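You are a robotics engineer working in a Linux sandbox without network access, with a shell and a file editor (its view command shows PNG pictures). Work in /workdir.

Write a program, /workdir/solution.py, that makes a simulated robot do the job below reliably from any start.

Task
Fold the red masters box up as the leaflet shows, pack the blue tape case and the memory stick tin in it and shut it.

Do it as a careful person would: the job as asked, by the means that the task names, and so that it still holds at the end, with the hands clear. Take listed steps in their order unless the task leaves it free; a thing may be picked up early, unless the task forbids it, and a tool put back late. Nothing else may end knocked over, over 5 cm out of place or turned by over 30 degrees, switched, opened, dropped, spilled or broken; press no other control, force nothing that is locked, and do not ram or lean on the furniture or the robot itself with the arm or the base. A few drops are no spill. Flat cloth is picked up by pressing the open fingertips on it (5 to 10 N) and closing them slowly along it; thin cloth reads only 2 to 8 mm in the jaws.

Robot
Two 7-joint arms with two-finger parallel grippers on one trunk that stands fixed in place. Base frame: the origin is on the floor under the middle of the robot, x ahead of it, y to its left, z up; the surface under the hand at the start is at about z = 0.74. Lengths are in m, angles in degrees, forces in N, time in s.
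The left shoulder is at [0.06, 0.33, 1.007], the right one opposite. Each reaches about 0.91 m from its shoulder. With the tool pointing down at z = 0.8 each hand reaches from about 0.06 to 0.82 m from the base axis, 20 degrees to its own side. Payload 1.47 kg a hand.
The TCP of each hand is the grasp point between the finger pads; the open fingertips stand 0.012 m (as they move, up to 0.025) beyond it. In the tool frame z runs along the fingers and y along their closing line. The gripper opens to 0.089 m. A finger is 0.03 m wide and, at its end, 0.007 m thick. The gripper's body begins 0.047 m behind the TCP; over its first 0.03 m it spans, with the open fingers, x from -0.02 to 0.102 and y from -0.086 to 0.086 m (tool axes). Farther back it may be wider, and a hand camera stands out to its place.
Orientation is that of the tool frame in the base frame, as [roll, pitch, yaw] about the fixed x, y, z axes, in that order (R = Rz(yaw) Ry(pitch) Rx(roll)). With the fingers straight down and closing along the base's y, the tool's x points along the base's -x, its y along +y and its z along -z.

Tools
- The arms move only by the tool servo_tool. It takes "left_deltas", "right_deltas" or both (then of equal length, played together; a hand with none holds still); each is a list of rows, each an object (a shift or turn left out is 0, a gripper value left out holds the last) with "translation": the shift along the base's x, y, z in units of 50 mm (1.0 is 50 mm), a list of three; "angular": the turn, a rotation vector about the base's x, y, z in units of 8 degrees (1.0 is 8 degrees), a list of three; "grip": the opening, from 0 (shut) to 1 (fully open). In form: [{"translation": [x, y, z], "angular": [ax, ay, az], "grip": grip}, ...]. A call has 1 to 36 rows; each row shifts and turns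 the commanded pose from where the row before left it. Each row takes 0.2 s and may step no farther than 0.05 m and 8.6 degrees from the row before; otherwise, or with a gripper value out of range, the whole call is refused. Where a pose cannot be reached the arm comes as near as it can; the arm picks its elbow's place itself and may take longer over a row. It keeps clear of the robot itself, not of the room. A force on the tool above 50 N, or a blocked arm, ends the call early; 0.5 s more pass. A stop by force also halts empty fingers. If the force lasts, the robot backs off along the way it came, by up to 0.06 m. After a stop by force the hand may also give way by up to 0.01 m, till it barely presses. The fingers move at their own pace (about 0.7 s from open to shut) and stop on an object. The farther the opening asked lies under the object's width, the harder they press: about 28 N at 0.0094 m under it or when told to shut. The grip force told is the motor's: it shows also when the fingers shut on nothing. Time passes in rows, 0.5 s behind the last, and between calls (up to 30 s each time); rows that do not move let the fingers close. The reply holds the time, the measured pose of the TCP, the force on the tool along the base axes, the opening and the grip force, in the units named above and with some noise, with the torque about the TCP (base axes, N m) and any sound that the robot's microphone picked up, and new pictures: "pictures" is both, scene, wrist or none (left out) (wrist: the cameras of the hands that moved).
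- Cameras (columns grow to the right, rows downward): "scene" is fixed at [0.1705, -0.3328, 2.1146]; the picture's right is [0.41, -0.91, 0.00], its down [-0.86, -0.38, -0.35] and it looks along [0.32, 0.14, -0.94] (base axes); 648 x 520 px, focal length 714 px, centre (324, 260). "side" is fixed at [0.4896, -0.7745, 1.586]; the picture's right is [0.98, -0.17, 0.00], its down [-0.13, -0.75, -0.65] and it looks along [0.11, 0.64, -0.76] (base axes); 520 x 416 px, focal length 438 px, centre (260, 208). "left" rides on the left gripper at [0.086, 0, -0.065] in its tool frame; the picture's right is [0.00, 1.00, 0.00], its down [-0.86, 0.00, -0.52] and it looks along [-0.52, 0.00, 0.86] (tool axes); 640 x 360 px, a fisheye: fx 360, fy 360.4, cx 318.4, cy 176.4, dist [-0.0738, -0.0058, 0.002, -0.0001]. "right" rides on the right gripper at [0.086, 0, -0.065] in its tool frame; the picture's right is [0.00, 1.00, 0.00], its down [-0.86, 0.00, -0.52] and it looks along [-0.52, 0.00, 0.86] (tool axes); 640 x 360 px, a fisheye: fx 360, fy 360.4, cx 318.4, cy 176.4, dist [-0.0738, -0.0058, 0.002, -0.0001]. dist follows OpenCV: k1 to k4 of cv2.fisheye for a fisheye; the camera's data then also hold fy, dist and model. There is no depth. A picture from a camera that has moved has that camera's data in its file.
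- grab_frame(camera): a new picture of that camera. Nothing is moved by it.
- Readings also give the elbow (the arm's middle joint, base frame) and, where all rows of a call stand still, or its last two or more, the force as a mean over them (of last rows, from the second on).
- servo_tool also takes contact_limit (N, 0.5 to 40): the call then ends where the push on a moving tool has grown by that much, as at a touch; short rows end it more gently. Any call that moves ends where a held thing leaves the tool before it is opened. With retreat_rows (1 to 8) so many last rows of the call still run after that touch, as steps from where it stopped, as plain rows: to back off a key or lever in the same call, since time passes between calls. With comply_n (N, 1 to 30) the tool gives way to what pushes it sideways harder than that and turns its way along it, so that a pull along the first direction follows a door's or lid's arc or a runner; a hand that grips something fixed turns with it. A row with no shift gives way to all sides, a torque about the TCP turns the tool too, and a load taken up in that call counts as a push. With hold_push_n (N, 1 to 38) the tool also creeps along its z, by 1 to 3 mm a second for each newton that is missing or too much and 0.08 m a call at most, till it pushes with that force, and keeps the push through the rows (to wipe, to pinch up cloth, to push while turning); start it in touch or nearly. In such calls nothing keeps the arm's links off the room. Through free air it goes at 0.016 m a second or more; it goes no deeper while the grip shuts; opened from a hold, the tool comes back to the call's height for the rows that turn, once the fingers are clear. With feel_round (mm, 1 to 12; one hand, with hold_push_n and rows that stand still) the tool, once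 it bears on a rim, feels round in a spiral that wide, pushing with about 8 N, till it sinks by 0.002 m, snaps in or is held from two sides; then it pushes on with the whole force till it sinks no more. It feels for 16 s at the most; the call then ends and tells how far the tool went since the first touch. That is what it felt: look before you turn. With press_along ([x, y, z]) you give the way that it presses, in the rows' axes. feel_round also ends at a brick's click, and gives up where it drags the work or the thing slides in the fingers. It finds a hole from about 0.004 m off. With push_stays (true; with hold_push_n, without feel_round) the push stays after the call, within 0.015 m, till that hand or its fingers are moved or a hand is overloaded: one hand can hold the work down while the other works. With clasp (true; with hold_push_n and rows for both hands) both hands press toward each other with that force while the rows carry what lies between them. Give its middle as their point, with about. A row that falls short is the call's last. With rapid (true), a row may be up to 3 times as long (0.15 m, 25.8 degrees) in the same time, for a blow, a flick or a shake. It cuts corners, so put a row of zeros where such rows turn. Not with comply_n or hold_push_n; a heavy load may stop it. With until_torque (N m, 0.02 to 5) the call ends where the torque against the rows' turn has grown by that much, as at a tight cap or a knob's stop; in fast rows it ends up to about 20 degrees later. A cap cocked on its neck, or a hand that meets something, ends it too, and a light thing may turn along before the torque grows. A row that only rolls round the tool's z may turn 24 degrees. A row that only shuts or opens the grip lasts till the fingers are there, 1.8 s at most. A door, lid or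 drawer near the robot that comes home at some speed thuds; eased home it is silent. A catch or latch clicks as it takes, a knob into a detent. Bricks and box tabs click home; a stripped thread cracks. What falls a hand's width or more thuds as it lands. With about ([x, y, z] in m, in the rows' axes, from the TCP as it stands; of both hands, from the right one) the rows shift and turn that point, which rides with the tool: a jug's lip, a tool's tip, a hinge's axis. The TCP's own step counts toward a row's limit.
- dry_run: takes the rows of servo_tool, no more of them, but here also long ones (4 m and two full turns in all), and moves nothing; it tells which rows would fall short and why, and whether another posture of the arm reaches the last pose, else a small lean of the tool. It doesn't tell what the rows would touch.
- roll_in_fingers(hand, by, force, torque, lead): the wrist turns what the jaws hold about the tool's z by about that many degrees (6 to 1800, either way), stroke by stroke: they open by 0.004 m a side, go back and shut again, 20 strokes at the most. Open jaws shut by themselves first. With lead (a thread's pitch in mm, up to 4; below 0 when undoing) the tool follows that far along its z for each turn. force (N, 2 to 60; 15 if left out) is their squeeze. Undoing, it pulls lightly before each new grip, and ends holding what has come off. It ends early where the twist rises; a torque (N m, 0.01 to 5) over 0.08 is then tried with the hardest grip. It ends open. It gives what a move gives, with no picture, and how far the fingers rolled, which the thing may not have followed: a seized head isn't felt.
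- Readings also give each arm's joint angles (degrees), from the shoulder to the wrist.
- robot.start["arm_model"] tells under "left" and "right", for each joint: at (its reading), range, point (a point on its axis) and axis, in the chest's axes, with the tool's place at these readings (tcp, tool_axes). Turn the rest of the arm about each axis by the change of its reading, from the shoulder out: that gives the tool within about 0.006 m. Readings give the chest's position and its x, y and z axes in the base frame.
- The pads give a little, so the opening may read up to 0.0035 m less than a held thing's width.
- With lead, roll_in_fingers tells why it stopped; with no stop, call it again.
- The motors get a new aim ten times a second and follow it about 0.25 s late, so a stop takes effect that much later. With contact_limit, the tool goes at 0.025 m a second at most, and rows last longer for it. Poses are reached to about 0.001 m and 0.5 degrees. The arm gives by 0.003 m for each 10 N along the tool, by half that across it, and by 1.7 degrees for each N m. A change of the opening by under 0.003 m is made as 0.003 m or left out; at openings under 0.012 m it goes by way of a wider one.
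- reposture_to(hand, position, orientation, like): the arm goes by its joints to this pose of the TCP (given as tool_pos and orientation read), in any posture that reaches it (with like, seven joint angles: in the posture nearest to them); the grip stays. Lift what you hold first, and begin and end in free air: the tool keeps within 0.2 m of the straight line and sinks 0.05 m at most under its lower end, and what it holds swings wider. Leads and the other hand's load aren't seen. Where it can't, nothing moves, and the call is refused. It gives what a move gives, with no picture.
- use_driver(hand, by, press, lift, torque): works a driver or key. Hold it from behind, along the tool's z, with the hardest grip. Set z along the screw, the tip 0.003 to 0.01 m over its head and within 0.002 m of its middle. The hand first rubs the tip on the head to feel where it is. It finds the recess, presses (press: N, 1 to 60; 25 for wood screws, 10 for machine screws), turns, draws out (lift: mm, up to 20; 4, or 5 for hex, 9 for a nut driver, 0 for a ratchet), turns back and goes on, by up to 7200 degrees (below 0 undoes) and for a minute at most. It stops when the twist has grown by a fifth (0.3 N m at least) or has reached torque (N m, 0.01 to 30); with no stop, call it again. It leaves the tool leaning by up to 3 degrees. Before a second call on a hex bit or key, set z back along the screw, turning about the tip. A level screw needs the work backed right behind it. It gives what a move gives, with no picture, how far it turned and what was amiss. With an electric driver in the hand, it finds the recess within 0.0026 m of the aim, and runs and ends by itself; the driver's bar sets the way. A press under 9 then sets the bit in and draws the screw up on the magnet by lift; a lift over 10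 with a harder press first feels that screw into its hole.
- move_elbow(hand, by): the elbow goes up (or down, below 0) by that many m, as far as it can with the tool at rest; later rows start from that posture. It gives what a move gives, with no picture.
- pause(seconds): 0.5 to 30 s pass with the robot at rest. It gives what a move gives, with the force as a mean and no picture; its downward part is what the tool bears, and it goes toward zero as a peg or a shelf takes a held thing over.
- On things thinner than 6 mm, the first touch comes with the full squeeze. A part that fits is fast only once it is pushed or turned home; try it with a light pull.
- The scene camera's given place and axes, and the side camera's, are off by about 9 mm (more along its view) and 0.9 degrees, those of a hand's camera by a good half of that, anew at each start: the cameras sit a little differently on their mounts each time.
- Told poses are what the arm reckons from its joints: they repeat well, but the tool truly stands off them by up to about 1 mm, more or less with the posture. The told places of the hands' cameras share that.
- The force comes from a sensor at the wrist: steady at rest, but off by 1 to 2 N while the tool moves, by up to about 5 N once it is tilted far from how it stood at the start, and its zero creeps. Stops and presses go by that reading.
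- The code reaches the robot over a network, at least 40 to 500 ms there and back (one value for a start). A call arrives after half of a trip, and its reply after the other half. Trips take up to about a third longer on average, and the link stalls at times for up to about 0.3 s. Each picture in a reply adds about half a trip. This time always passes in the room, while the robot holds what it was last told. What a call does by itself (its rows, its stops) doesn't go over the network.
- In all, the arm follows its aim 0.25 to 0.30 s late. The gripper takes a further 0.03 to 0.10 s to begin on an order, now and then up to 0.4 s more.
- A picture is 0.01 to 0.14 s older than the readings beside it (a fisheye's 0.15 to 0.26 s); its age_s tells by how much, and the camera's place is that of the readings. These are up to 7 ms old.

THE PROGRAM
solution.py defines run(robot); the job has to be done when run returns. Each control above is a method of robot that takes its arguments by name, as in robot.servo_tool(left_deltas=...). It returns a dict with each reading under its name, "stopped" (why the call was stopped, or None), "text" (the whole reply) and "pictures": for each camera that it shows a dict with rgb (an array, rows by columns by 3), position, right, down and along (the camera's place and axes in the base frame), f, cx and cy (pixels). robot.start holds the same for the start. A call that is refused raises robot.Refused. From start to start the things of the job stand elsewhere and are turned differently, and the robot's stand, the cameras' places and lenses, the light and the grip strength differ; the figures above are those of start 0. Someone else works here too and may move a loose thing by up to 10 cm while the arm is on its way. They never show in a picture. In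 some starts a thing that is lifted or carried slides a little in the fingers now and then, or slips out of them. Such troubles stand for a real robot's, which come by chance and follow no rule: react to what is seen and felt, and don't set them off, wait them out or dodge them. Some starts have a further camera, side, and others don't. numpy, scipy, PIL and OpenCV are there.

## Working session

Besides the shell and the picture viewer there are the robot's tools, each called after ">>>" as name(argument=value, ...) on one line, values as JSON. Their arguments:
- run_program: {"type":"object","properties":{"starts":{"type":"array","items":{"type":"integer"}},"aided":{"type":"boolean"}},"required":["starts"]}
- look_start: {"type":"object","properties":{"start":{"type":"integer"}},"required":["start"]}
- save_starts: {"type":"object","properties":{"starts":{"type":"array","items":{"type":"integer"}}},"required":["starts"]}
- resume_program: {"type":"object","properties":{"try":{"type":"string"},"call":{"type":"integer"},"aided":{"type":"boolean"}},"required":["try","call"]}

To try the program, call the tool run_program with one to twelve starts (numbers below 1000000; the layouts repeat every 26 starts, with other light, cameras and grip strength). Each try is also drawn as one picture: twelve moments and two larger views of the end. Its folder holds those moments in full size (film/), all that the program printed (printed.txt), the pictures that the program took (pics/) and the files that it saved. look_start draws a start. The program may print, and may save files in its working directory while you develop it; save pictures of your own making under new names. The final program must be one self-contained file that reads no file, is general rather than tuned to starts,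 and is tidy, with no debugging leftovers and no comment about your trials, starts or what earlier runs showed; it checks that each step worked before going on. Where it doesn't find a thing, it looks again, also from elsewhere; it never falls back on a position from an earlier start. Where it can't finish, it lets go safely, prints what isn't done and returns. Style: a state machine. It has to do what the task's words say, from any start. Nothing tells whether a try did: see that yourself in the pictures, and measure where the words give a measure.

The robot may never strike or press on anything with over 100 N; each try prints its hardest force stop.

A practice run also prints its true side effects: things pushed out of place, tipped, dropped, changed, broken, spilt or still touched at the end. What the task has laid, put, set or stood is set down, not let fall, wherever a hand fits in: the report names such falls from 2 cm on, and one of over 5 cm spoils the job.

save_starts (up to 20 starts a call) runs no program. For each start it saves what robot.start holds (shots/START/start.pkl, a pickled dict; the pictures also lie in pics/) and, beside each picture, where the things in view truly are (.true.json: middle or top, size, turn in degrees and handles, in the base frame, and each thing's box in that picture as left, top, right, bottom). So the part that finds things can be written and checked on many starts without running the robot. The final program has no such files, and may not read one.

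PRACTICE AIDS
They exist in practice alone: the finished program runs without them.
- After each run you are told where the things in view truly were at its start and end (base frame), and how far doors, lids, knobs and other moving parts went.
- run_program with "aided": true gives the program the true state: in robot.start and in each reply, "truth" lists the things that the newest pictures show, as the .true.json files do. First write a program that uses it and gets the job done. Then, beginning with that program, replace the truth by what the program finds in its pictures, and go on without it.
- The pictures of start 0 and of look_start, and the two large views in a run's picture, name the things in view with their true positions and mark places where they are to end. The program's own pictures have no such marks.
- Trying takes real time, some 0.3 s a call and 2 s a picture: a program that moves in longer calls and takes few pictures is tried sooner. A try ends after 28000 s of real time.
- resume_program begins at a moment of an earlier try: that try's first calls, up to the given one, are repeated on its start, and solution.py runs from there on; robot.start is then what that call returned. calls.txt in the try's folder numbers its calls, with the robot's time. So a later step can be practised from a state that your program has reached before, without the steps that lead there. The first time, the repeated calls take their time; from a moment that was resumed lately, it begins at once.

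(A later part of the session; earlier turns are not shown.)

```bash
cd /workdir && cat src/4_vision.py && cat dev/dbg.py && ls runs | tail -30 && ls dev
```

```text
# ---------------------------------------------------------------- seeing

class View:
    """A picture and its camera. mount is the camera's error: a shift and a turn in its own axes."""

    def __init__(self, picture, mount):
        self.rgb = np.asarray(picture['rgb'], np.float32)
        self.lens, self.mount = picture, mount
        self.on_hand = picture.get('model') == 'fisheye'
        self.position = to_mm(picture['position'])
        self.axes = np.array([picture['right'], picture['down'], picture['along']])
        red, green, blue = cv2.split(self.rgb)
        self.redness = np.minimum(red - green, red - 2 * green + blue)
        self.red = cv2.GaussianBlur(self.redness, (0, 0), 0.8) > 0.2 * (red + green) + 4

    def project(self, points, mount=None):
        mount = self.mount if mount is None else mount
        turn = Rotation.from_rotvec(np.radians(mount[3:])).as_matrix()
        seen = ((points - self.position) @ self.axes.T - mount[:3]) @ turn
        lens = self.lens
        if self.on_hand:
            radius = np.maximum(np.hypot(seen[..., 0], seen[..., 1]), 1e-9)
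            angle = np.minimum(np.arctan2(radius, seen[..., 2]), 1.5)
            scale = angle * np.polyval([*lens['dist'][::-1], 1], angle ** 2) / radius
        else:
            scale = 1 / np.maximum(seen[..., 2], 1)
        return seen[..., :2] * scale[..., None] * [lens['f'], lens.get('fy', lens['f'])] + [lens['cx'], lens['cy']]

    def inside(self, pixels, margin=3):
        return np.all((pixels >= margin) & (pixels < np.array(self.rgb.shape[1::-1]) - 1 - margin), axis=-1)

    def from_above(self, frame, half_x, half_y, z, scale):
        """The plane at height z round a frame, with x along the columns and y along the rows, and its points."""
        x, y = np.meshgrid(np.arange(-half_x, half_x + scale / 2, scale), np.arange(-half_y, half_y + scale / 2, scale))
        points = frame.to_world(np.dstack([x, y, np.full_like(x, z)]))
        return sample(self.rgb, self.project(points)), points


def sample(image, pixels):
    pixels = pixels.astype(np.float32)
    return cv2.remap(image, pixels[..., 0], pixels[..., 1], cv2.INTER_LINEAR)


def box_mask(view, pixels):
    mask = np.zeros(view.red.shape, np.uint8)
    for rows in BOX.rows.values():
        cv2.fillPoly(mask, [np.round(pixels[rows] * 8).astype(np.int32)], 1, shift=3)
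    return mask


def match_outline(view, frame, angles, reach):
    """Pair points of the box's expected outline with the red edge found within reach mm of them.
    Gives the points' numbers, their offsets to the seen face, the edges' pixels, the normals in
    mm per pixel, and how many points were looked for."""
    points, outward, faces = BOX.folded(angles)
    eye = frame.to_local(view.position)
    facing = np.sum((eye - points) * faces, axis=1) / np.linalg.norm(eye - points, axis=1)
    offsets = faces * np.sign(facing)[:, None] * CARD / 2
    points = points + offsets
    pixels = view.project(frame.to_world(points))
    along = view.project(frame.to_world(points + np.cross(faces, outward))) - pixels
    normals = along[:, ::-1] * [1, -1] / np.maximum(np.linalg.norm(along, axis=1), 1e-6)[:, None]
    normals *= np.sign(np.sum((view.project(frame.to_world(points + outward)) - pixels) * normals, axis=1))[:, None]
    mm_per_pixel = np.linalg.norm(eye - points, axis=1) / view.lens['f']
    mask = cv2.dilate(box_mask(view, pixels), np.ones((2, 2), np.uint8)).astype(np.float32)
    beyond = pixels[:, None] + normals[:, None] * np.array([3, 5, 8])[:, None]
    free = (sample(mask, beyond).max(axis=1) < 0.1) & view.inside(pixels, 8) & (np.abs(facing) > 0.2)
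    rows = np.flatnonzero(free)
    if len(rows) == 0:
        return rows, offsets[rows], pixels[rows], normals[rows], 0
    span = int(reach / np.median(mm_per_pixel[rows])) + 5
    steps = np.arange(-span, span + 1)
    lines = pixels[rows, None] + normals[rows, None] * steps[:, None]
    redness, colour = sample(view.redness, lines), sample(view.rgb, lines)
    inner, outer = redness[:, :-6], redness[:, 6:]
    card = inner > 0.2 * (colour[:, :-6, 0] + colour[:, :-6, 1]) + 4
    ground = (outer < 0.25 * inner) & (colour[:, 6:].max(axis=2) > 45) & view.inside(lines[:, 6:])
    half = (inner + outer) / 2
    crossing = card & ground & (redness[:, 3:-3] >= half) & (redness[:, 4:-2] < half)
    nearest = np.argmin(np.where(crossing, np.abs(steps[3:-3]), 1e3), axis=1)
    hit = np.flatnonzero(crossing.any(axis=1))
    at = nearest[hit]
    high, low = redness[hit, at + 3], redness[hit, at + 4]
    distance = steps[at + 3] + (high - half[hit, at]) / (high - low)
    found = rows[hit]
    return (found, offsets[found], pixels[found] + normals[found] * distance[:, None],
            normals[found] * mm_per_pixel[found, None], len(rows))


def fit_box(views, frame, angles, loose=None, calibrate=False, reaches=(14, 7, 4, 3)):
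    """Fit the box's place, the fold angles in loose (name: spread) and, with calibrate, the cameras'
    mounts to the red outline. Gives the frame, the angles, and the points that fit: number and share."""
    loose = loose or {}
    mounts = list({id(view.mount): view.mount for view in views}.values()) if calibrate else []
    start = np.array([frame.x, frame.y, frame.yaw, *[angles.get(name, 0) for name in loose], *np.zeros(6 * len(mounts))], float)
    spread = np.array([100, 100, 30, *loose.values(), *[4, 4, 4, 0.5, 0.5, 0.5] * len(mounts)])

    def unpack(values):
        own = {id(mount): values[3 + len(loose) + 6 * i:][:6] for i, mount in enumerate(mounts)}
        return Frame(*values[:3]), {**angles, **dict(zip(loose, values[3:]))}, own

    def gaps(values):
        place, folds, own = unpack(values)
        points = BOX.folded(folds)[0]
        return np.concatenate([
            np.sum((view.project(place.to_world(points[rows] + offsets), own.get(id(view.mount))) - pixels) * normals, axis=1)
            for view, (rows, offsets, pixels, normals, _) in zip(views, matches)])

    values = start.copy()
    for reach in reaches:
        place, folds, _ = unpack(values)
        matches = [match_outline(view, place, folds, reach) for view in views]
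        for _ in range(4):
            gap = gaps(values)
            slopes = np.array([gaps(values + 0.01 * unit) - gap for unit in np.eye(len(values))]).T / 0.01
            weights = 1 / (1 + (gap / (reach / 4)) ** 2) ** 2 / 2
            values += np.linalg.solve(slopes.T @ (slopes * weights[:, None]) + np.diag(1.0 / spread ** 2),
                                      (start - values) / spread ** 2 - slopes.T @ (weights * gap))
        for mount in mounts:
            mount[:] = unpack(values)[2][id(mount)]
    fitting = int(np.sum(np.abs(gaps(values)) < 2))
    return (*unpack(values)[:2], fitting, fitting / max(1, sum(match[4] for match in matches)))


def scan_angle(view, frame, angles, name, choices):
    """The fold angle of one panel, out of these, at which the box covers the most red and the least else."""
    evidence = np.where(view.red, 1.0, -1.0 * (view.rgb.max(axis=2) > 60))
    scores = [np.sum(evidence * box_mask(view, view.project(frame.to_world(BOX.folded({**angles, name: angle})[0]))))
              for angle in choices]
    return choices[int(np.argmax(scores))]


def search_box(view, angles):
    """A rough place for the box from its red patch in a view of the whole table, or None."""
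    area = Frame(600, 0)
    points = view.from_above(area, 400, 560, CARD, 8)[1]
    red = sample(view.red.astype(np.float32), view.project(points)) > 0.5
    count, labels, stats, _ = cv2.connectedComponentsWithStats(
        cv2.morphologyEx(red.astype(np.uint8), cv2.MORPH_CLOSE, np.ones((2, 2), np.uint8)))
    if count < 2:
        return None
    middle = points[labels == 1 + np.argmax(stats[1:, cv2.CC_STAT_AREA])].mean(axis=0)
    shape = BOX.folded(angles)[0]
    seen = cv2.blur(view.red.astype(np.float32), (3, 3)) - 0.5
    best, best_score = None, 0
    for yaw in range(-180, 180, 5):
        origin = middle - turn_z(yaw).apply((shape.min(axis=0) + shape.max(axis=0)) / 2)
        pixels = view.project(Frame(*origin[:2], yaw).to_world(shape))
        mask = box_mask(view, pixels)
        left, top, width, height = cv2.boundingRect(mask)
        if width == 0:
            continue
        around = np.pad(seen, 25)[top:top + height + 50, left:left + width + 50]
        scores = cv2.matchTemplate(around, mask[top:top + height, left:left + width].astype(np.float32), cv2.TM_CCORR)
        _, score, _, shift = cv2.minMaxLoc(scores)
        if score > best_score:
            base = view.project(origin)
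            slopes = np.array([view.project(origin + unit) - base for unit in np.eye(3)[:2]]).T
            best, best_score = Frame(*(origin[:2] + np.linalg.solve(slopes, np.array(shift) - 25)), yaw), score
    return best


class Item:
    """A flat thing to pack. Its frame has x along its length."""

    def __init__(self, name, size, blue):
        self.name, self.blue = name, blue
        self.length, self.width, self.height = size
        self.frame = None

    def corners(self):
        return self.frame.to_world([(a * self.length / 2, b * self.width / 2, 0) for a in (1, -1) for b in (1, -1)])


def disc(diameter):
    return cv2.getStructuringElement(cv2.MORPH_ELLIPSE, (diameter, diameter))


def search_item(view, item, area, half_x, half_y):
    """The places in the area where the item may lie, best first: lone, sharp-edged patches of its size."""
    scale = 2
    image, points = view.from_above(area, half_x, half_y, item.height, scale)
    contrast = cv2.morphologyEx(np.log(cv2.GaussianBlur(image, (0, 0), 0.7) + 20), cv2.MORPH_GRADIENT, disc(3))
    card = cv2.dilate(sample(view.red.astype(np.uint8), view.project(points)), disc(3))
    edges = cv2.morphologyEx((contrast.max(axis=2) > 0.09).astype(np.uint8), cv2.MORPH_CLOSE, disc(5))
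    _, labels, stats, _ = cv2.connectedComponentsWithStats(1 - edges, connectivity=4)
    filled = edges | (stats[labels, cv2.CC_STAT_AREA] < item.length * item.width * 1.2 / scale ** 2)
    patches = cv2.morphologyEx(filled & (1 - card), cv2.MORPH_OPEN, disc(17))
    places = []
    for contour in cv2.findContours(patches, cv2.RETR_LIST, cv2.CHAIN_APPROX_SIMPLE)[0]:
        (column, row), sizes, _ = cv2.minAreaRect(contour)
        if np.abs(np.sort(sizes) * scale - [item.width + 10, item.length + 10]).sum() < 50:
            places.append(fit_item(view, item, Frame(*points[int(row), int(column), :2])))
    least = 0.15 if view.on_hand else 0.05
    return [frame for frame, sharpness in sorted(places, key=lambda place: -place[1]) if sharpness > least]


def fit_item(view, item, frame):
    """The place near frame where a top of the item's size shows best, and how sharp its edges are there.
    That is 0 if the colours are wrong; only a hand's camera is near enough to tell blue through glare."""
    half = 75
    for scale, turns in ((1, np.arange(-90, 90, 4)), (0.5, np.arange(-3, 3.1, 0.5))):
        results = []
        for yaw in frame.yaw + turns:
            image = view.from_above(Frame(frame.x, frame.y, yaw), half, half, item.height, scale)[0]
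            image = np.log(cv2.GaussianBlur(image, (0, 0), 1.2) + 20)
            shift, strengths = [], []
            for axis, size, other in ((1, item.length, item.width), (0, item.width, item.length)):
                middle, band = int(half / scale), int((other / 2 - 8) / scale)
                slope = np.take(np.gradient(image, axis=axis), range(middle - band, middle + band), axis=1 - axis)
                edges = np.sqrt(np.linalg.norm(slope.mean(axis=1 - axis), axis=1) / scale)
                edges = cv2.dilate(edges[:, None], np.ones((3, 1)))[:, 0]
                shifts, apart = np.arange(-20, 21), int(size / 2 / scale)
                pairs = edges[middle + shifts - apart] * edges[middle + shifts + apart]
                strengths.append(pairs.max())
                shift.append(shifts[np.argmax(pairs)] * scale)
            results.append((np.prod(strengths), min(strengths),
                            *Frame(frame.x, frame.y, yaw).to_world([*shift, 0])[:2], yaw))
        _, sharpness, *place = max(results)
        frame = Frame(*place)
    red, green, blue = cv2.split(view.from_above(frame, item.length / 2, item.width / 2, item.height, 1)[0] + 10)
    is_blue = np.mean(blue / red > 1.5 * np.percentile(blue / red, 25)) > 0.035
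    labelled = np.median(green) > 0.9 * np.median(view.rgb[..., 1]) and np.mean(red > 1.6 * green) < 0.05
    return frame, sharpness * (labelled and (is_blue == item.blue or not (view.on_hand or is_blue)))


# ======== debug layer
import pickle, traceback, sys as _sys, builtins
_LOG=open('log.txt','w')
np.set_printoptions(suppress=True,precision=1,linewidth=200)
def log(*a):
    _LOG.write(' '.join(str(x) for x in a)+'\n'); _LOG.flush()
def print(*a):
    log('>>',*a); builtins.print(*a)
SHORT={'left side':('LS',('side',1)),'right side':('RS',('side',-1)),'left front ear':('LF',('ear',1,-1)),'right front ear':('RF',('ear',-1,-1)),'left back ear':('LB',('ear',1,1)),'right back ear':('RB',('ear',-1,1)),'front wall':('FW','front'),'wall top':('WT','wall top'),'inner wall':('IW','inner'),'back wall':('BW','back'),'lid':('LID','lid'),'left lid wing':('LW',('wing',1)),'right lid wing':('RW',('wing',-1)),'lid flap':('FL','flap')}
KEY={v[1]:(v[0],k) for k,v in SHORT.items()}
class Spy:
    def __init__(s,robot):
        s._r=robot; s.T={}; s.last={}; s.n=0; s.t=0; s.Refused=robot.Refused; s.start=robot.start; s._see(robot.start)
    def _see(s,r):
        s.t=r.get('time',s.t) or s.t
        for t in r.get('truth') or []: s.T[t['name'].replace('red masters box ','')]=t
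    def __getattr__(s,k):
        f=getattr(s._r,k)
        def g(**kw):
            r=f(**kw); s.n+=1; s._see(r)
            if r.get('stopped') and 'as was asked' not in r['stopped'] and 'held thing left' not in r['stopped']: log('   STOP',s.n,r['stopped'][:160])
            for l in r['text'].split('\n'):
                if any(w in l for w in ('out of reach','heard','clear of')): log('   !',s.n,l[:160])
            return r
        return g
    def changes(s):
        return ' '.join(f"{v[0]}={s.T[n]['now']:.0f}" for n,v in SHORT.items() if n in s.T and abs(s.T[n]['now']-s.last.get(n,0))>0.9 and not s.last.update({n:s.T[n]['now']}))
    def frame(s):
        b=s.T.get('red masters box')
        return b and Frame(b['centre'][0]*1000,b['centre'][1]*1000,wrap(b['yaw']+90))
SAVED={}; RESUME=None; TRACE=set(); PEEK=set(); STOP_AFTER=None; AFTER=set(); KEEP=[]
def _caller():
    f=_sys._getframe(2); names=[]
    while f: names.append(f.f_code.co_name); f=f.f_back
    return names
_move=Hand.move
def _tmove(self,frame,path,**kw):
    r=_move(self,frame,path,**kw); c=_caller()
    if c[0] in TRACE|PEEK:
        if c[0] in PEEK and SPY.T: SPY.grab_frame(camera=self.name)
        log('    ',c[0],SPY.n,'aim',np.atleast_2d(path)[-1][:3],'at',self.measured(frame)[:3],f'w{self.opening():.1f}','F',self.force(frame),'touch' if r else '',SPY.changes())
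    return r
Hand.move=_tmove
_press=Hand.press
def _tpress(self,*a,**k):
    _press(self,*a,**k); c=_caller()
    if c[0] in TRACE|PEEK:
        if c[0] in PEEK and SPY.T: SPY.grab_frame(camera=self.name)
        log('     press',SPY.n,'at',self.measured(_sys._getframe(1).f_locals.get('box',WORLD))[:3],'F',self.force(WORLD),SPY.changes())
Hand.press=_tpress
_fit_box=fit_box
def fit_box(views,frame,angles,loose=None,**kw):
    r=_fit_box(views,frame,angles,loose,**kw); F=SPY.frame(); c=_caller()
    e=f'err {F.to_local(r[0].origin)[:2]} {wrap(r[0].yaw-F.yaw):.1f}' if F else f'at {r[0].x:.0f},{r[0].y:.0f},{r[0].yaw:.1f}'
    log('  fit',[n for n in c if n not in ('fit',)][0],SPY.n,e,r[2],f'{r[3]:.2f}',*[f"{KEY[k][0] if k in KEY else k}~{r[1][k]:.0f}" for k in loose or {}],'|',SPY.changes())
    KEEP.append(dict(n=SPY.n,views=[(v.lens,v.mount.copy()) for v in views],frame=(frame.x,frame.y,frame.yaw),angles=dict(angles),loose=loose,truth=dict(SPY.T),who=c[:4]))
    return r
def _wrap_after(name):
    f=globals()[name]
    def g(hand,*a,**k):
        r=f(hand,*a,**k)
        if SPY.T and name in AFTER: SPY.grab_frame(camera='scene'); log('  after',name,SPY.n,SPY.changes())
        return r
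    globals()[name]=g
for _n in ('lift_edge','overfold','fold_ear','square_side','raise_front','crease_wall_top','roll_inner_wall','press_tabs_home','crease_back_wall','swing_lid'): _wrap_after(_n)
def _wrap_state(name):
    f=getattr(Job,name)
    def g(self):
        log(f'[{name}] call {SPY.n} t={SPY.t:.0f}')
        fr=lambda f:f and (float(f.x),float(f.y),float(f.yaw))
        SAVED[name]=dict(call=SPY.n,state=name,box=fr(self.box),angles={k:float(v) for k,v in self.angles.items()},mounts={k:v.tolist() for k,v in self.mounts.items()},tape=fr(self.tape.frame),tin=fr(self.tin.frame),cams=self.fixed_cameras)
        open('saved.txt','w').write(repr(SAVED))
        r=f(self)
        if name==STOP_AFTER: raise SystemError('stop')
        return r
    setattr(Job,name,g)
for _n in STATES: _wrap_state(_n)
_run=run
def run(robot):
    global SPY
    global STATES
    SPY=Spy(robot)
    if RESUME:
        SPY.n=RESUME['call']; STATES=STATES[STATES.index(RESUME['state']):]
        robot.start.setdefault('pictures',{})
        _init=Job.__init__
        def init(self,r):
            _init(self,r); fr=lambda f:f and Frame(*f)
            self.box=fr(RESUME['box']); self.angles=RESUME['angles']; self.mounts={k:np.array(v) for k,v in RESUME['mounts'].items()}
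            self.tape.frame=fr(RESUME['tape']); self.tin.frame=fr(RESUME['tin']); self.fixed_cameras=RESUME['cams']
        Job.__init__=init
        if 'left_tool_pos' not in robot.start: SPY.start={**robot.start,**SPY.pause(seconds=0.5)}
    try: _run(SPY)
    except SystemError: pass
    except Exception: log(traceback.format_exc())
    if SPY.T: SPY.grab_frame(camera='scene'); log('END',' '.join(f"{v[0]}={SPY.T[n]['now']:.0f}" for n,v in SHORT.items() if n in SPY.T))
    log('calls',SPY.n,'t',SPY.t)
    pickle.dump(KEEP,open('fits.pkl','wb'))
036_start25
037_start25
038_start25
039_start25
040_start25
041_start25
042_start25
043_start25
044_start25
045_start25
046_start25
047_start25
048_start25
049_start25
050_start25
051_start25
052_start25
053_start25
054_start10
054_start21
054_start4
055_start25
056_start25
057_start25
058_start25
059_start25
060_start25
061_start25
062_start25
063_start25
c.py
cam.py
dbg.py
e1.py
e10.py
e11.py
e12.py
e13.py
e14.py
e15.py
e16.py
e17.py
e18.py
e19.py
e2.py
e20.py
e21.py
e3.py
e4.py
e5.py
e5_front.py
e6.py
e7.py
e8.py
e9.py
fitc.py
kin.py
lib.py
lib2.py
o1.py
o2.py
r.py
steps.py
steps2.py
steps3.py
steps4.py
steps5.py
steps6.py
t1.py
t2.py
t3.py
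t4.py
tv.py
x1.py
```

```bash
cd /workdir && cat dev/e13.py; echo -----; cat dev/e12.py 2>/dev/null; echo ----; for r in 059 060 061 062 063; do echo == $r; cut -c1-220 runs/${r}*/log.txt | tail -40; done
```

```text
def chain(fw,wt,iw,r,off=1.5):
    d=lambda a:np.array([-cosd(a),sind(a)])
    a=fw+wt+iw
    return np.array([-71.5,1.5])+38.1*d(fw)+6.8*d(fw+wt)+r*d(a)+off*d(a-90)
def roll2(x,h,y=5):
    g=SG[h]; az=90*g
    def R(p,l,w): return at([p[0],g*y,p[1]],[w/2,0,0],az,l,0,w)
    def Q(px,z,l): return R((px,z),l,(px+75)/cosd(l))
    r=21
    x.mv(h,[R((-80,85),-20,40),R(chain(53,57,24,r,6),-20,40)]+[R(chain(fw,57,24,r),-20,40) for fw in (60,70,80,88)],step=8); x.st('fw')
    x.mv(h,[Q(-45,41,-20),Q(-45,32,-15),Q(-45,22,-8),Q(-47,12,0)],step=4,astep=3,still=2); x.st('down')
    for px,z in ((-52,11),(-56,14),(-60,18),(-63,21),(-66,25)):
        x.mv(h,Q(px,z,0),step=2,still=1); x.st(f'close {px} {z}'); print(x.r[h+'_grasp_force'],x.r[h+'_opening'])
    x.mv(h,Q(-66,12,0),step=2,still=1); x.st('down'); print(x.r[h+'_grasp_force'],x.r[h+'_opening'])
    x.mv(h,P(-68,g*y,12,az,w=0),still=3); x.st('pinch');print(x.r[h+'_opening'],x.r[h+'_grasp_force'])
    x.mv(h,P(-68,g*y,12,az,w=40),still=2); x.st('open'); x.up(h,70); x.st('up')
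def run(robot):
    x=X(robot); x.holder='left'
    x.look(); x.frame(); roll2(x,'right')
-----
def roll(x,h,y=5):
    g=SG[h]; w=44
    C=lambda px,z,lx=0:at([px,g*y,z],[15,0,0],0,lx,0,w)
    R=lambda px,z,lx=0:at([px,g*y,z],[-15,0,0],0,lx,0,w)
    x.mv(h,[C(-150,45)])
    x.mv(h,[C(-71.5-66*cosd(a)-1.5*sind(a),1.5+66*sind(a)) for a in range(40,91,10)],step=10); x.st('wall up')
    for px,z,lx in ((-58,67,0),(-48,62,0),(-42,54,0),(-38,46,0),(-36,38,0),(-36,32,0),(-36,26,0)):
        x.mv(h,C(px,z,lx),step=5,still=1); x.st(f'roll {px} {z}')
    x.mv(h,[C(-36,39),R(-44,38)],step=6,still=1); x.st('slid')
    for f in (105,120,135,150,165,180,190,200):
        r=np.interp(f,[90,180],[21,29])
        px=-64.7+r*sind(f)-1.5*cosd(f)
        x.mv(h,R(px,max(10,39.6+r*cosd(f)+1.5*sind(f)-3)),step=4,still=2); x.st(f'roll {f}')
    x.upd(x.robot.pause(seconds=3)); x.st('held')
    x.mv(h,[R(-55,12),R(-40,20),R(-25,35),R(-20,70)],step=8); x.st('up')
def run(robot):
    x=X(robot); x.holder='left'
    x.look(); x.frame(); roll(x,'right')
----
== 059
[fold_front] call 213 t=527
  fit measure_box 219 err [-0.2 -0.2] -0.1 252 0.95 | LS=87 RS=86 LF=81 RF=79 LB=80 RB=82
  fit look_beside 225 err [-0.9 -0.2] -0.1 267 0.76 | 
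  after raise_front 237 LS=83 RS=82 FW=43 WT=1 IW=1
     crease_wall_top 240 aim [-80.    0.   67.4] at [-80.2  -0.1  67.1] w0.0 F [-0.1 -0.5  1.1]  LS=82 RS=81 LF=89 RF=89 FW=89 WT=4 IW=3
     crease_wall_top 242 aim [-59.   0.  44.] at [-55.8   1.6  49.8] w0.0 F [ 2.3 -0.8  6.6]  LS=80 LF=90 RF=90 FW=83 WT=66 IW=9
     crease_wall_top 244 aim [-59.   0.  30.] at [-52.4   1.5  42.2] w0.0 F [ 3.3 -2.1 14.6]  LS=85 RS=85 LF=92 RF=92 FW=85 WT=77 IW=22
   ! 246 right hand out of reach, approached as far as the arm can: row 9 (row 9: the arm would meet the other arm; short by 0.004 m and 0.0 degrees)
>> fold_front: the right arm cannot reach
   ! 247 right hand out of reach, approached as far as the arm can: row 1 (row 1: the arm would meet the other arm; short by 0.031 m and 0.0 degrees)
>> Not done: fold front, fetch tape, fold back wall, fold wings and flap, pack tape, pack tin, shut lid
END LS=87 RS=86 LF=84 RF=83 LB=80 RB=82 FW=51 WT=45 IW=9 BW=0 LID=-0 LW=0
calls 253 t 632.1
== 060
[fold_front] call 213 t=527
  fit measure_box 215 err [-0.8 -0.1] -0.1 249 0.94 | LS=87 RS=86 LF=81 RF=79 LB=80 RB=82
  fit look_beside 221 err [-0.1 -0.4] -0.0 261 0.75 | 
  after raise_front 232 LS=84 RS=82 FW=44 WT=2 IW=1
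     crease_wall_top 235 aim [-80.    0.   67.4] at [-80.   -0.4  66.9] w0.0 F [-1.6 -0.4 -0.3]  LS=82 RS=81 LF=90 RF=90 FW=90 WT=5 IW=3
     crease_wall_top 237 aim [-67.   0.  45.] at [-63.5  -0.6  49.5] w0.0 F [0.9 0.1 6.3]  LS=80 LF=85 RF=85 FW=71 WT=76 IW=11
     press 239 at [-60.1  -0.7  40.2] F [ 3.7  0.6 29.3] LS=90 RS=90 LF=89 RF=88 WT=97 IW=12
  after crease_wall_top 243 LS=87 RS=86 LF=86 RF=86 FW=63 WT=65 IW=2
     roll_inner_wall 246 aim [-65.7   0.   42.1] at [-66.6  -0.1  43. ] w40.9 F [-4.5  1.7  7.8]  LS=84 RS=83 LF=83 RF=82 FW=56 WT=95
     roll_inner_wall 248 aim [-61.   0.  12.] at [-51.9  -1.   19.8] w31.7 F [ 7.5  0.6 11. ]  LS=90 RS=90 LF=88 RF=88 FW=68 WT=97 IW=13
     roll_inner_wall 250 aim [-63.5   0.   11. ] at [-52.2  -0.9  20.2] w29.7 F [10.9  0.5 10.1]  FW=66
     roll_inner_wall 252 aim [-65.5   0.   14. ] at [-58.4  -0.8  20.4] w29.7 F [ 5.7  0.4 10.2]  FW=56 WT=101 IW=11
     roll_inner_wall 254 aim [-67.5   0.   18. ] at [-64.1  -1.   21.1] w29.7 F [ 2.4 -0.9  4.7]  LF=87 RF=87 FW=48 WT=105 IW=10
     roll_inner_wall 256 aim [-69.   0.  21.] at [-66.9  -0.8  22.9] w29.7 F [ 1.4 -1.1  2.7]  LS=88 RS=88 LF=84 RF=84 FW=45 IW=8
     roll_inner_wall 258 aim [-70.5   0.   25. ] at [-69.8  -0.6  25.7] w29.7 F [ 0.6 -2.8  2.2]  LS=87 RS=86 LF=82 RF=81 FW=42 WT=102 IW=8
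     roll_inner_wall 262 aim [-70.5   0.   12. ] at [-64.4  -0.6  19.7] w29.7 F [ 3.  -0.1 16.1]  LS=90 RS=90 LF=90 RF=91 FW=46 WT=108
     roll_inner_wall 265 aim [-68.   0.  12.] at [-63.4  -0.6  18.8] w30.4 F [-0.2  0.5 18. ]  LF=92 RF=93 FW=48
     roll_inner_wall 270 aim [-66.   0.  30.] at [-69.1  -0.3  38.3] w11.2 F [-6.5  2.5  9.1] touch LS=88 RS=88 LF=84 RF=84 FW=34 WT=116 IW=0
   STOP 271 stopped in row 4 (right hand): the force on the tool passed its limit at 50 N (the readings are from after the stop); the commanded pose is now the measured one
>> fold_front: the left arm stopped in row 4 (right hand): the force on the tool passed its limit at 50 N (the readings are from after the stop); the commanded pose is now the measured one
>> Not done: fold front, fetch tape, fold back wall, fold wings and flap, pack tape, pack tin, shut lid
END LS=83 RS=76 LF=81 RF=79 LB=80 RB=82 FW=50 WT=44 IW=-1 BW=0 LID=-0 LW=0 RW=1
calls 277 t 649.0
== 061
[fold_front] call 213 t=527
  fit measure_box 215 err [-0.8 -0.1] -0.1 249 0.94 | LS=87 RS=86 LF=81 RF=79 LB=80 RB=82
  fit look_beside 221 err [ 0.  -0.3] 0.0 261 0.76 | 
  after raise_front 233 LS=83 RS=82 FW=43 WT=1 IW=1
     crease_wall_top 236 aim [-80.    0.   67.4] at [-80.2  -0.4  67. ] w0.0 F [-1.4 -1.1  0.6]  LS=82 RS=81 LF=89 RF=89 FW=89 WT=4 IW=3
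     crease_wall_top 238 aim [-46.   0.  28.] at [-44.8  -0.2  44.5] w0.0 F [-15.2   7.1  34.7]  LS=79 RS=78 LF=127 RF=131 FW=96 WT=64 IW=13
     crease_wall_top 241 aim [-102.    0.   72.] at [-102.1   -0.5   71.7] w0.0 F [ 0.2 -0.1 -0.1]  RS=80 LF=81 RF=80 FW=55 WT=36 IW=2
  after crease_wall_top 242 
     roll_inner_wall 245 aim [-88.8   0.   34.3] at [-88.   -0.9  35.4] w46.5 F [-1.5 -0.4  5.3]  LF=95 RF=95 FW=90 WT=45
     roll_inner_wall 247 aim [-60.    0.   35.5] at [-60.3  -1.   36.4] w34.0 F [-1.9 -0.6  3.3]  LF=101 RF=101 FW=92 WT=52 IW=3
     roll_inner_wall 249 aim [-61.   0.  12.] at [-60.   -1.2  16.1] w33.3 F [-2.1  0.6  9.5]  LS=82 RS=82 RF=102 WT=61 IW=6
     roll_inner_wall 251 aim [-63.5   0.   11. ] at [-60.6  -1.3  16. ] w33.3 F [ 0.4 -1.   8.9]  RF=101 FW=91
     roll_inner_wall 254 aim [-65.5   0.   14. ] at [-64.4  -1.2  16.3] w33.3 F [ 0.6 -0.7  6.1]  LF=92 RF=92 FW=85 WT=64 IW=8
     roll_inner_wall 256 aim [-67.5   0.   18. ] at [-67.1  -0.5  18.5] w33.3 F [ 0.7 -1.5  2.5]  LF=88 RF=88 FW=82
     roll_inner_wall 258 aim [-69.   0.  21.] at [-69.1  -0.1  20.9] w33.3 F [-0.2 -0.2  1.8]  WT=61
     roll_inner_wall 260 aim [-70.5   0.   25. ] at [-70.3  -0.1  24.8] w33.3 F [-0.7 -0.1  0.7]  FW=84 WT=54 IW=6
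     roll_inner_wall 262 aim [-70.5   0.   12. ] at [-68.6  -0.3  16.3] w33.7 F [-0.9  1.  10. ]  LF=87 RF=87 FW=78 WT=72 IW=8
     roll_inner_wall 264 aim [-68.   0.  12.] at [-66.6  -0.7  15.5] w33.7 F [-1.5  2.2 12.1]  LF=88 RF=88 FW=81 IW=5
>> fold_front: the inner wall did not come down
>> Not done: fold front, fetch tape, fold back wall, fold wings and flap, pack tape, pack tin, shut lid
END LS=82 RS=82 LF=81 RF=81 LB=80 RB=82 FW=54 WT=40 IW=2 BW=0 LID=-0 LW=0 RW=0
calls 273 t 643.5
== 062
[fold_front] call 213 t=527
  fit measure_box 215 err [-0.8 -0.1] -0.1 249 0.94 | LS=87 RS=86 LF=81 RF=79 LB=80 RB=82
  fit look_beside 221 err [-0.1 -0.4] -0.0 261 0.75 | 
  after raise_front 233 LS=84 RS=82 FW=44 WT=1 IW=1
     crease_wall_top 236 aim [-80.    0.   67.4] at [-80.6   0.   67. ] w0.0 F [-1.7 -0.9 -0.6]  LS=82 RS=81 LF=89 RF=89 FW=89 WT=4 IW=3
     crease_wall_top 238 aim [-39.   0.  50.] at [-39.9  -0.8  51.4] w0.0 F [-3.8 -0.2  3.1]  LS=73 RS=77 LF=130 RF=143 FW=99 WT=51 IW=11
     crease_wall_top 240 aim [-41.   0.  42.] at [-38.1  -0.9  48.2] w0.0 F [-2.5  0.9 11. ]  RS=75 LF=131 RF=140 FW=100 WT=55
     crease_wall_top 242 aim [-44.   0.  34.] at [-37.6  -0.7  46.9] w0.0 F [-1.2  2.8 20.1]  RS=73 LF=134 RF=137 WT=56 IW=14
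     crease_wall_top 244 aim [-46.   0.  26.] at [-37.2  -0.8  45.6] w0.0 F [-4.9  6.  34.5]  LS=75 RS=74 LF=136 RF=138 IW=16
     crease_wall_top 246 aim [-48.   0.  18.] at [-37.2  -0.8  44.5] w0.0 F [-6.   8.7 46.9]  RS=76 LF=139 RF=140 WT=57 IW=18
   STOP 247 stopped in row 2 (left hand): the force on the tool passed its limit at 55 N (the readings are from after the stop); the commanded pose is now the measured one
>> fold_front: the left arm stopped in row 2 (left hand): the force on the tool passed its limit at 55 N (the readings are from after the stop); the commanded pose is now the measured one
>> Not done: fold front, fetch tape, fold back wall, fold wings and flap, pack tape, pack tin, shut lid
END LS=74 RS=75 LF=81 RF=82 LB=80 RB=82 FW=57 WT=31 IW=5 BW=0 LID=-0 LW=0 RW=0
calls 253 t 609.1
== 063
[fold_front] call 213 t=527
  fit measure_box 215 err [-0.8 -0.1] -0.1 249 0.94 | LS=87 RS=86 LF=81 RF=79 LB=80 RB=82
  fit look_beside 221 err [ 0.  -0.3] 0.0 261 0.76 | 
  after raise_front 232 LS=83 RS=82 FW=44 WT=2 IW=1
     crease_wall_top 235 aim [-80.    0.   67.4] at [-79.6   0.1  67.5] w0.0 F [-1.3 -0.6 -0.6]  LS=82 RS=81 LF=90 RF=90 FW=90 WT=5 IW=3
     crease_wall_top 237 aim [-65.   0.  67.] at [-66.9   0.3  66.1] w0.0 F [-4.5  0.  -0.6]  LF=109 RF=106 FW=93 WT=13 IW=10
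     crease_wall_top 239 aim [-55.   0.  62.] at [-56.6   0.3  62.1] w0.0 F [-4.9 -0.1  0.9]  LS=81 LF=121 RF=118 FW=94 WT=26 IW=12
     crease_wall_top 241 aim [-50.   0.  55.] at [-50.2   0.2  56.8] w0.0 F [-4.9  0.7  3.6]  LS=79 RS=80 LF=124 RF=126 FW=95 WT=37
     crease_wall_top 243 aim [-51.   0.  48.] at [-47.7  -0.   52.8] w0.0 F [-1.2  1.3  6. ]  LS=78 LF=114 RF=119 WT=48
     crease_wall_top 245 aim [-59.   0.  45.] at [-54.5  -0.2  50.6] w0.0 F [ 0.9 -0.   7.6]  LF=103 RF=102 FW=92 WT=52 IW=9
     crease_wall_top 247 aim [-69.   0.  44.] at [-66.4  -0.3  48.6] w0.0 F [-1.2  0.   5.1]  LF=98 RF=98 WT=40 IW=4
     press 249 at [-65.1  -0.7  43.6] F [ 0.5  0.1 24.3] LF=105 RF=106 WT=56 IW=3
     crease_wall_top 254 aim [-107.    0.   66.] at [-107.3   -0.3   65.4] w0.0 F [-0.3 -0.4  0. ]  LS=79 LF=81 RF=80 FW=55 WT=31 IW=2
  after crease_wall_top 255 
     roll_inner_wall 258 aim [-63.3   0.   41.1] at [-61.8  -0.6  42.3] w40.3 F [-1.8  1.   3.9]  LF=102 RF=102 FW=92 WT=51 IW=6
     roll_inner_wall 260 aim [-60.    0.   35.5] at [-54.6  -0.7  40.6] w33.7 F [ 0.6  2.6 12.3]  LF=104 RF=104 WT=57 IW=12
     roll_inner_wall 263 aim [-60.   0.  28.] at [-57.6  -2.4  31.1] w32.3 F [-0.5 -1.1  7.5]  LS=80 LF=102 RF=102 WT=56 IW=6
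     roll_inner_wall 265 aim [-61.   0.  12.] at [-59.8  -2.2  16.8] w33.3 F [-5.  -0.7 12. ]  LF=104 RF=104 WT=58
     roll_inner_wall 267 aim [-63.5   0.   11. ] at [-60.6  -2.1  16.8] w33.3 F [-0.7 -0.1 10.9]  LF=102 RF=102 FW=91
     roll_inner_wall 270 aim [-65.5   0.   14. ] at [-62.6  -2.   17.3] w33.3 F [ 0.6 -2.5  7.6]  LF=96 RF=96 FW=88 WT=60 IW=8
     roll_inner_wall 272 aim [-67.5   0.   18. ] at [-66.4  -1.1  18.9] w33.3 F [ 0.7 -1.5  2.9]  LF=90 RF=90 FW=83 WT=62
     roll_inner_wall 274 aim [-69.   0.  21.] at [-68.4  -0.7  21. ] w33.3 F [ 0.3 -0.7  2.3]  LF=88 RF=88 FW=82 WT=59
     roll_inner_wall 276 aim [-70.5   0.   25. ] at [-70.6   0.3  24. ] w33.3 F [-0.  -0.7  2. ]  WT=55
     roll_inner_wall 278 aim [-70.5   0.   12. ] at [-68.7  -0.1  16.3] w33.7 F [ 0.   1.2 12.9]  FW=78 WT=68 IW=10
     roll_inner_wall 280 aim [-68.   0.  12.] at [-66.   -0.5  16. ] w34.0 F [-1.6  0.9 15.2]  LF=93 RF=94 FW=82 IW=7
>> fold_front: the inner wall did not come down
>> Not done: fold front, fetch tape, fold back wall, fold wings and flap, pack tape, pack tin, shut lid
END LS=80 RS=80 LF=80 RF=80 LB=80 RB=82 FW=53 WT=38 IW=2 BW=0 LID=-0 LW=0 RW=0
calls 289 t 655.6
```

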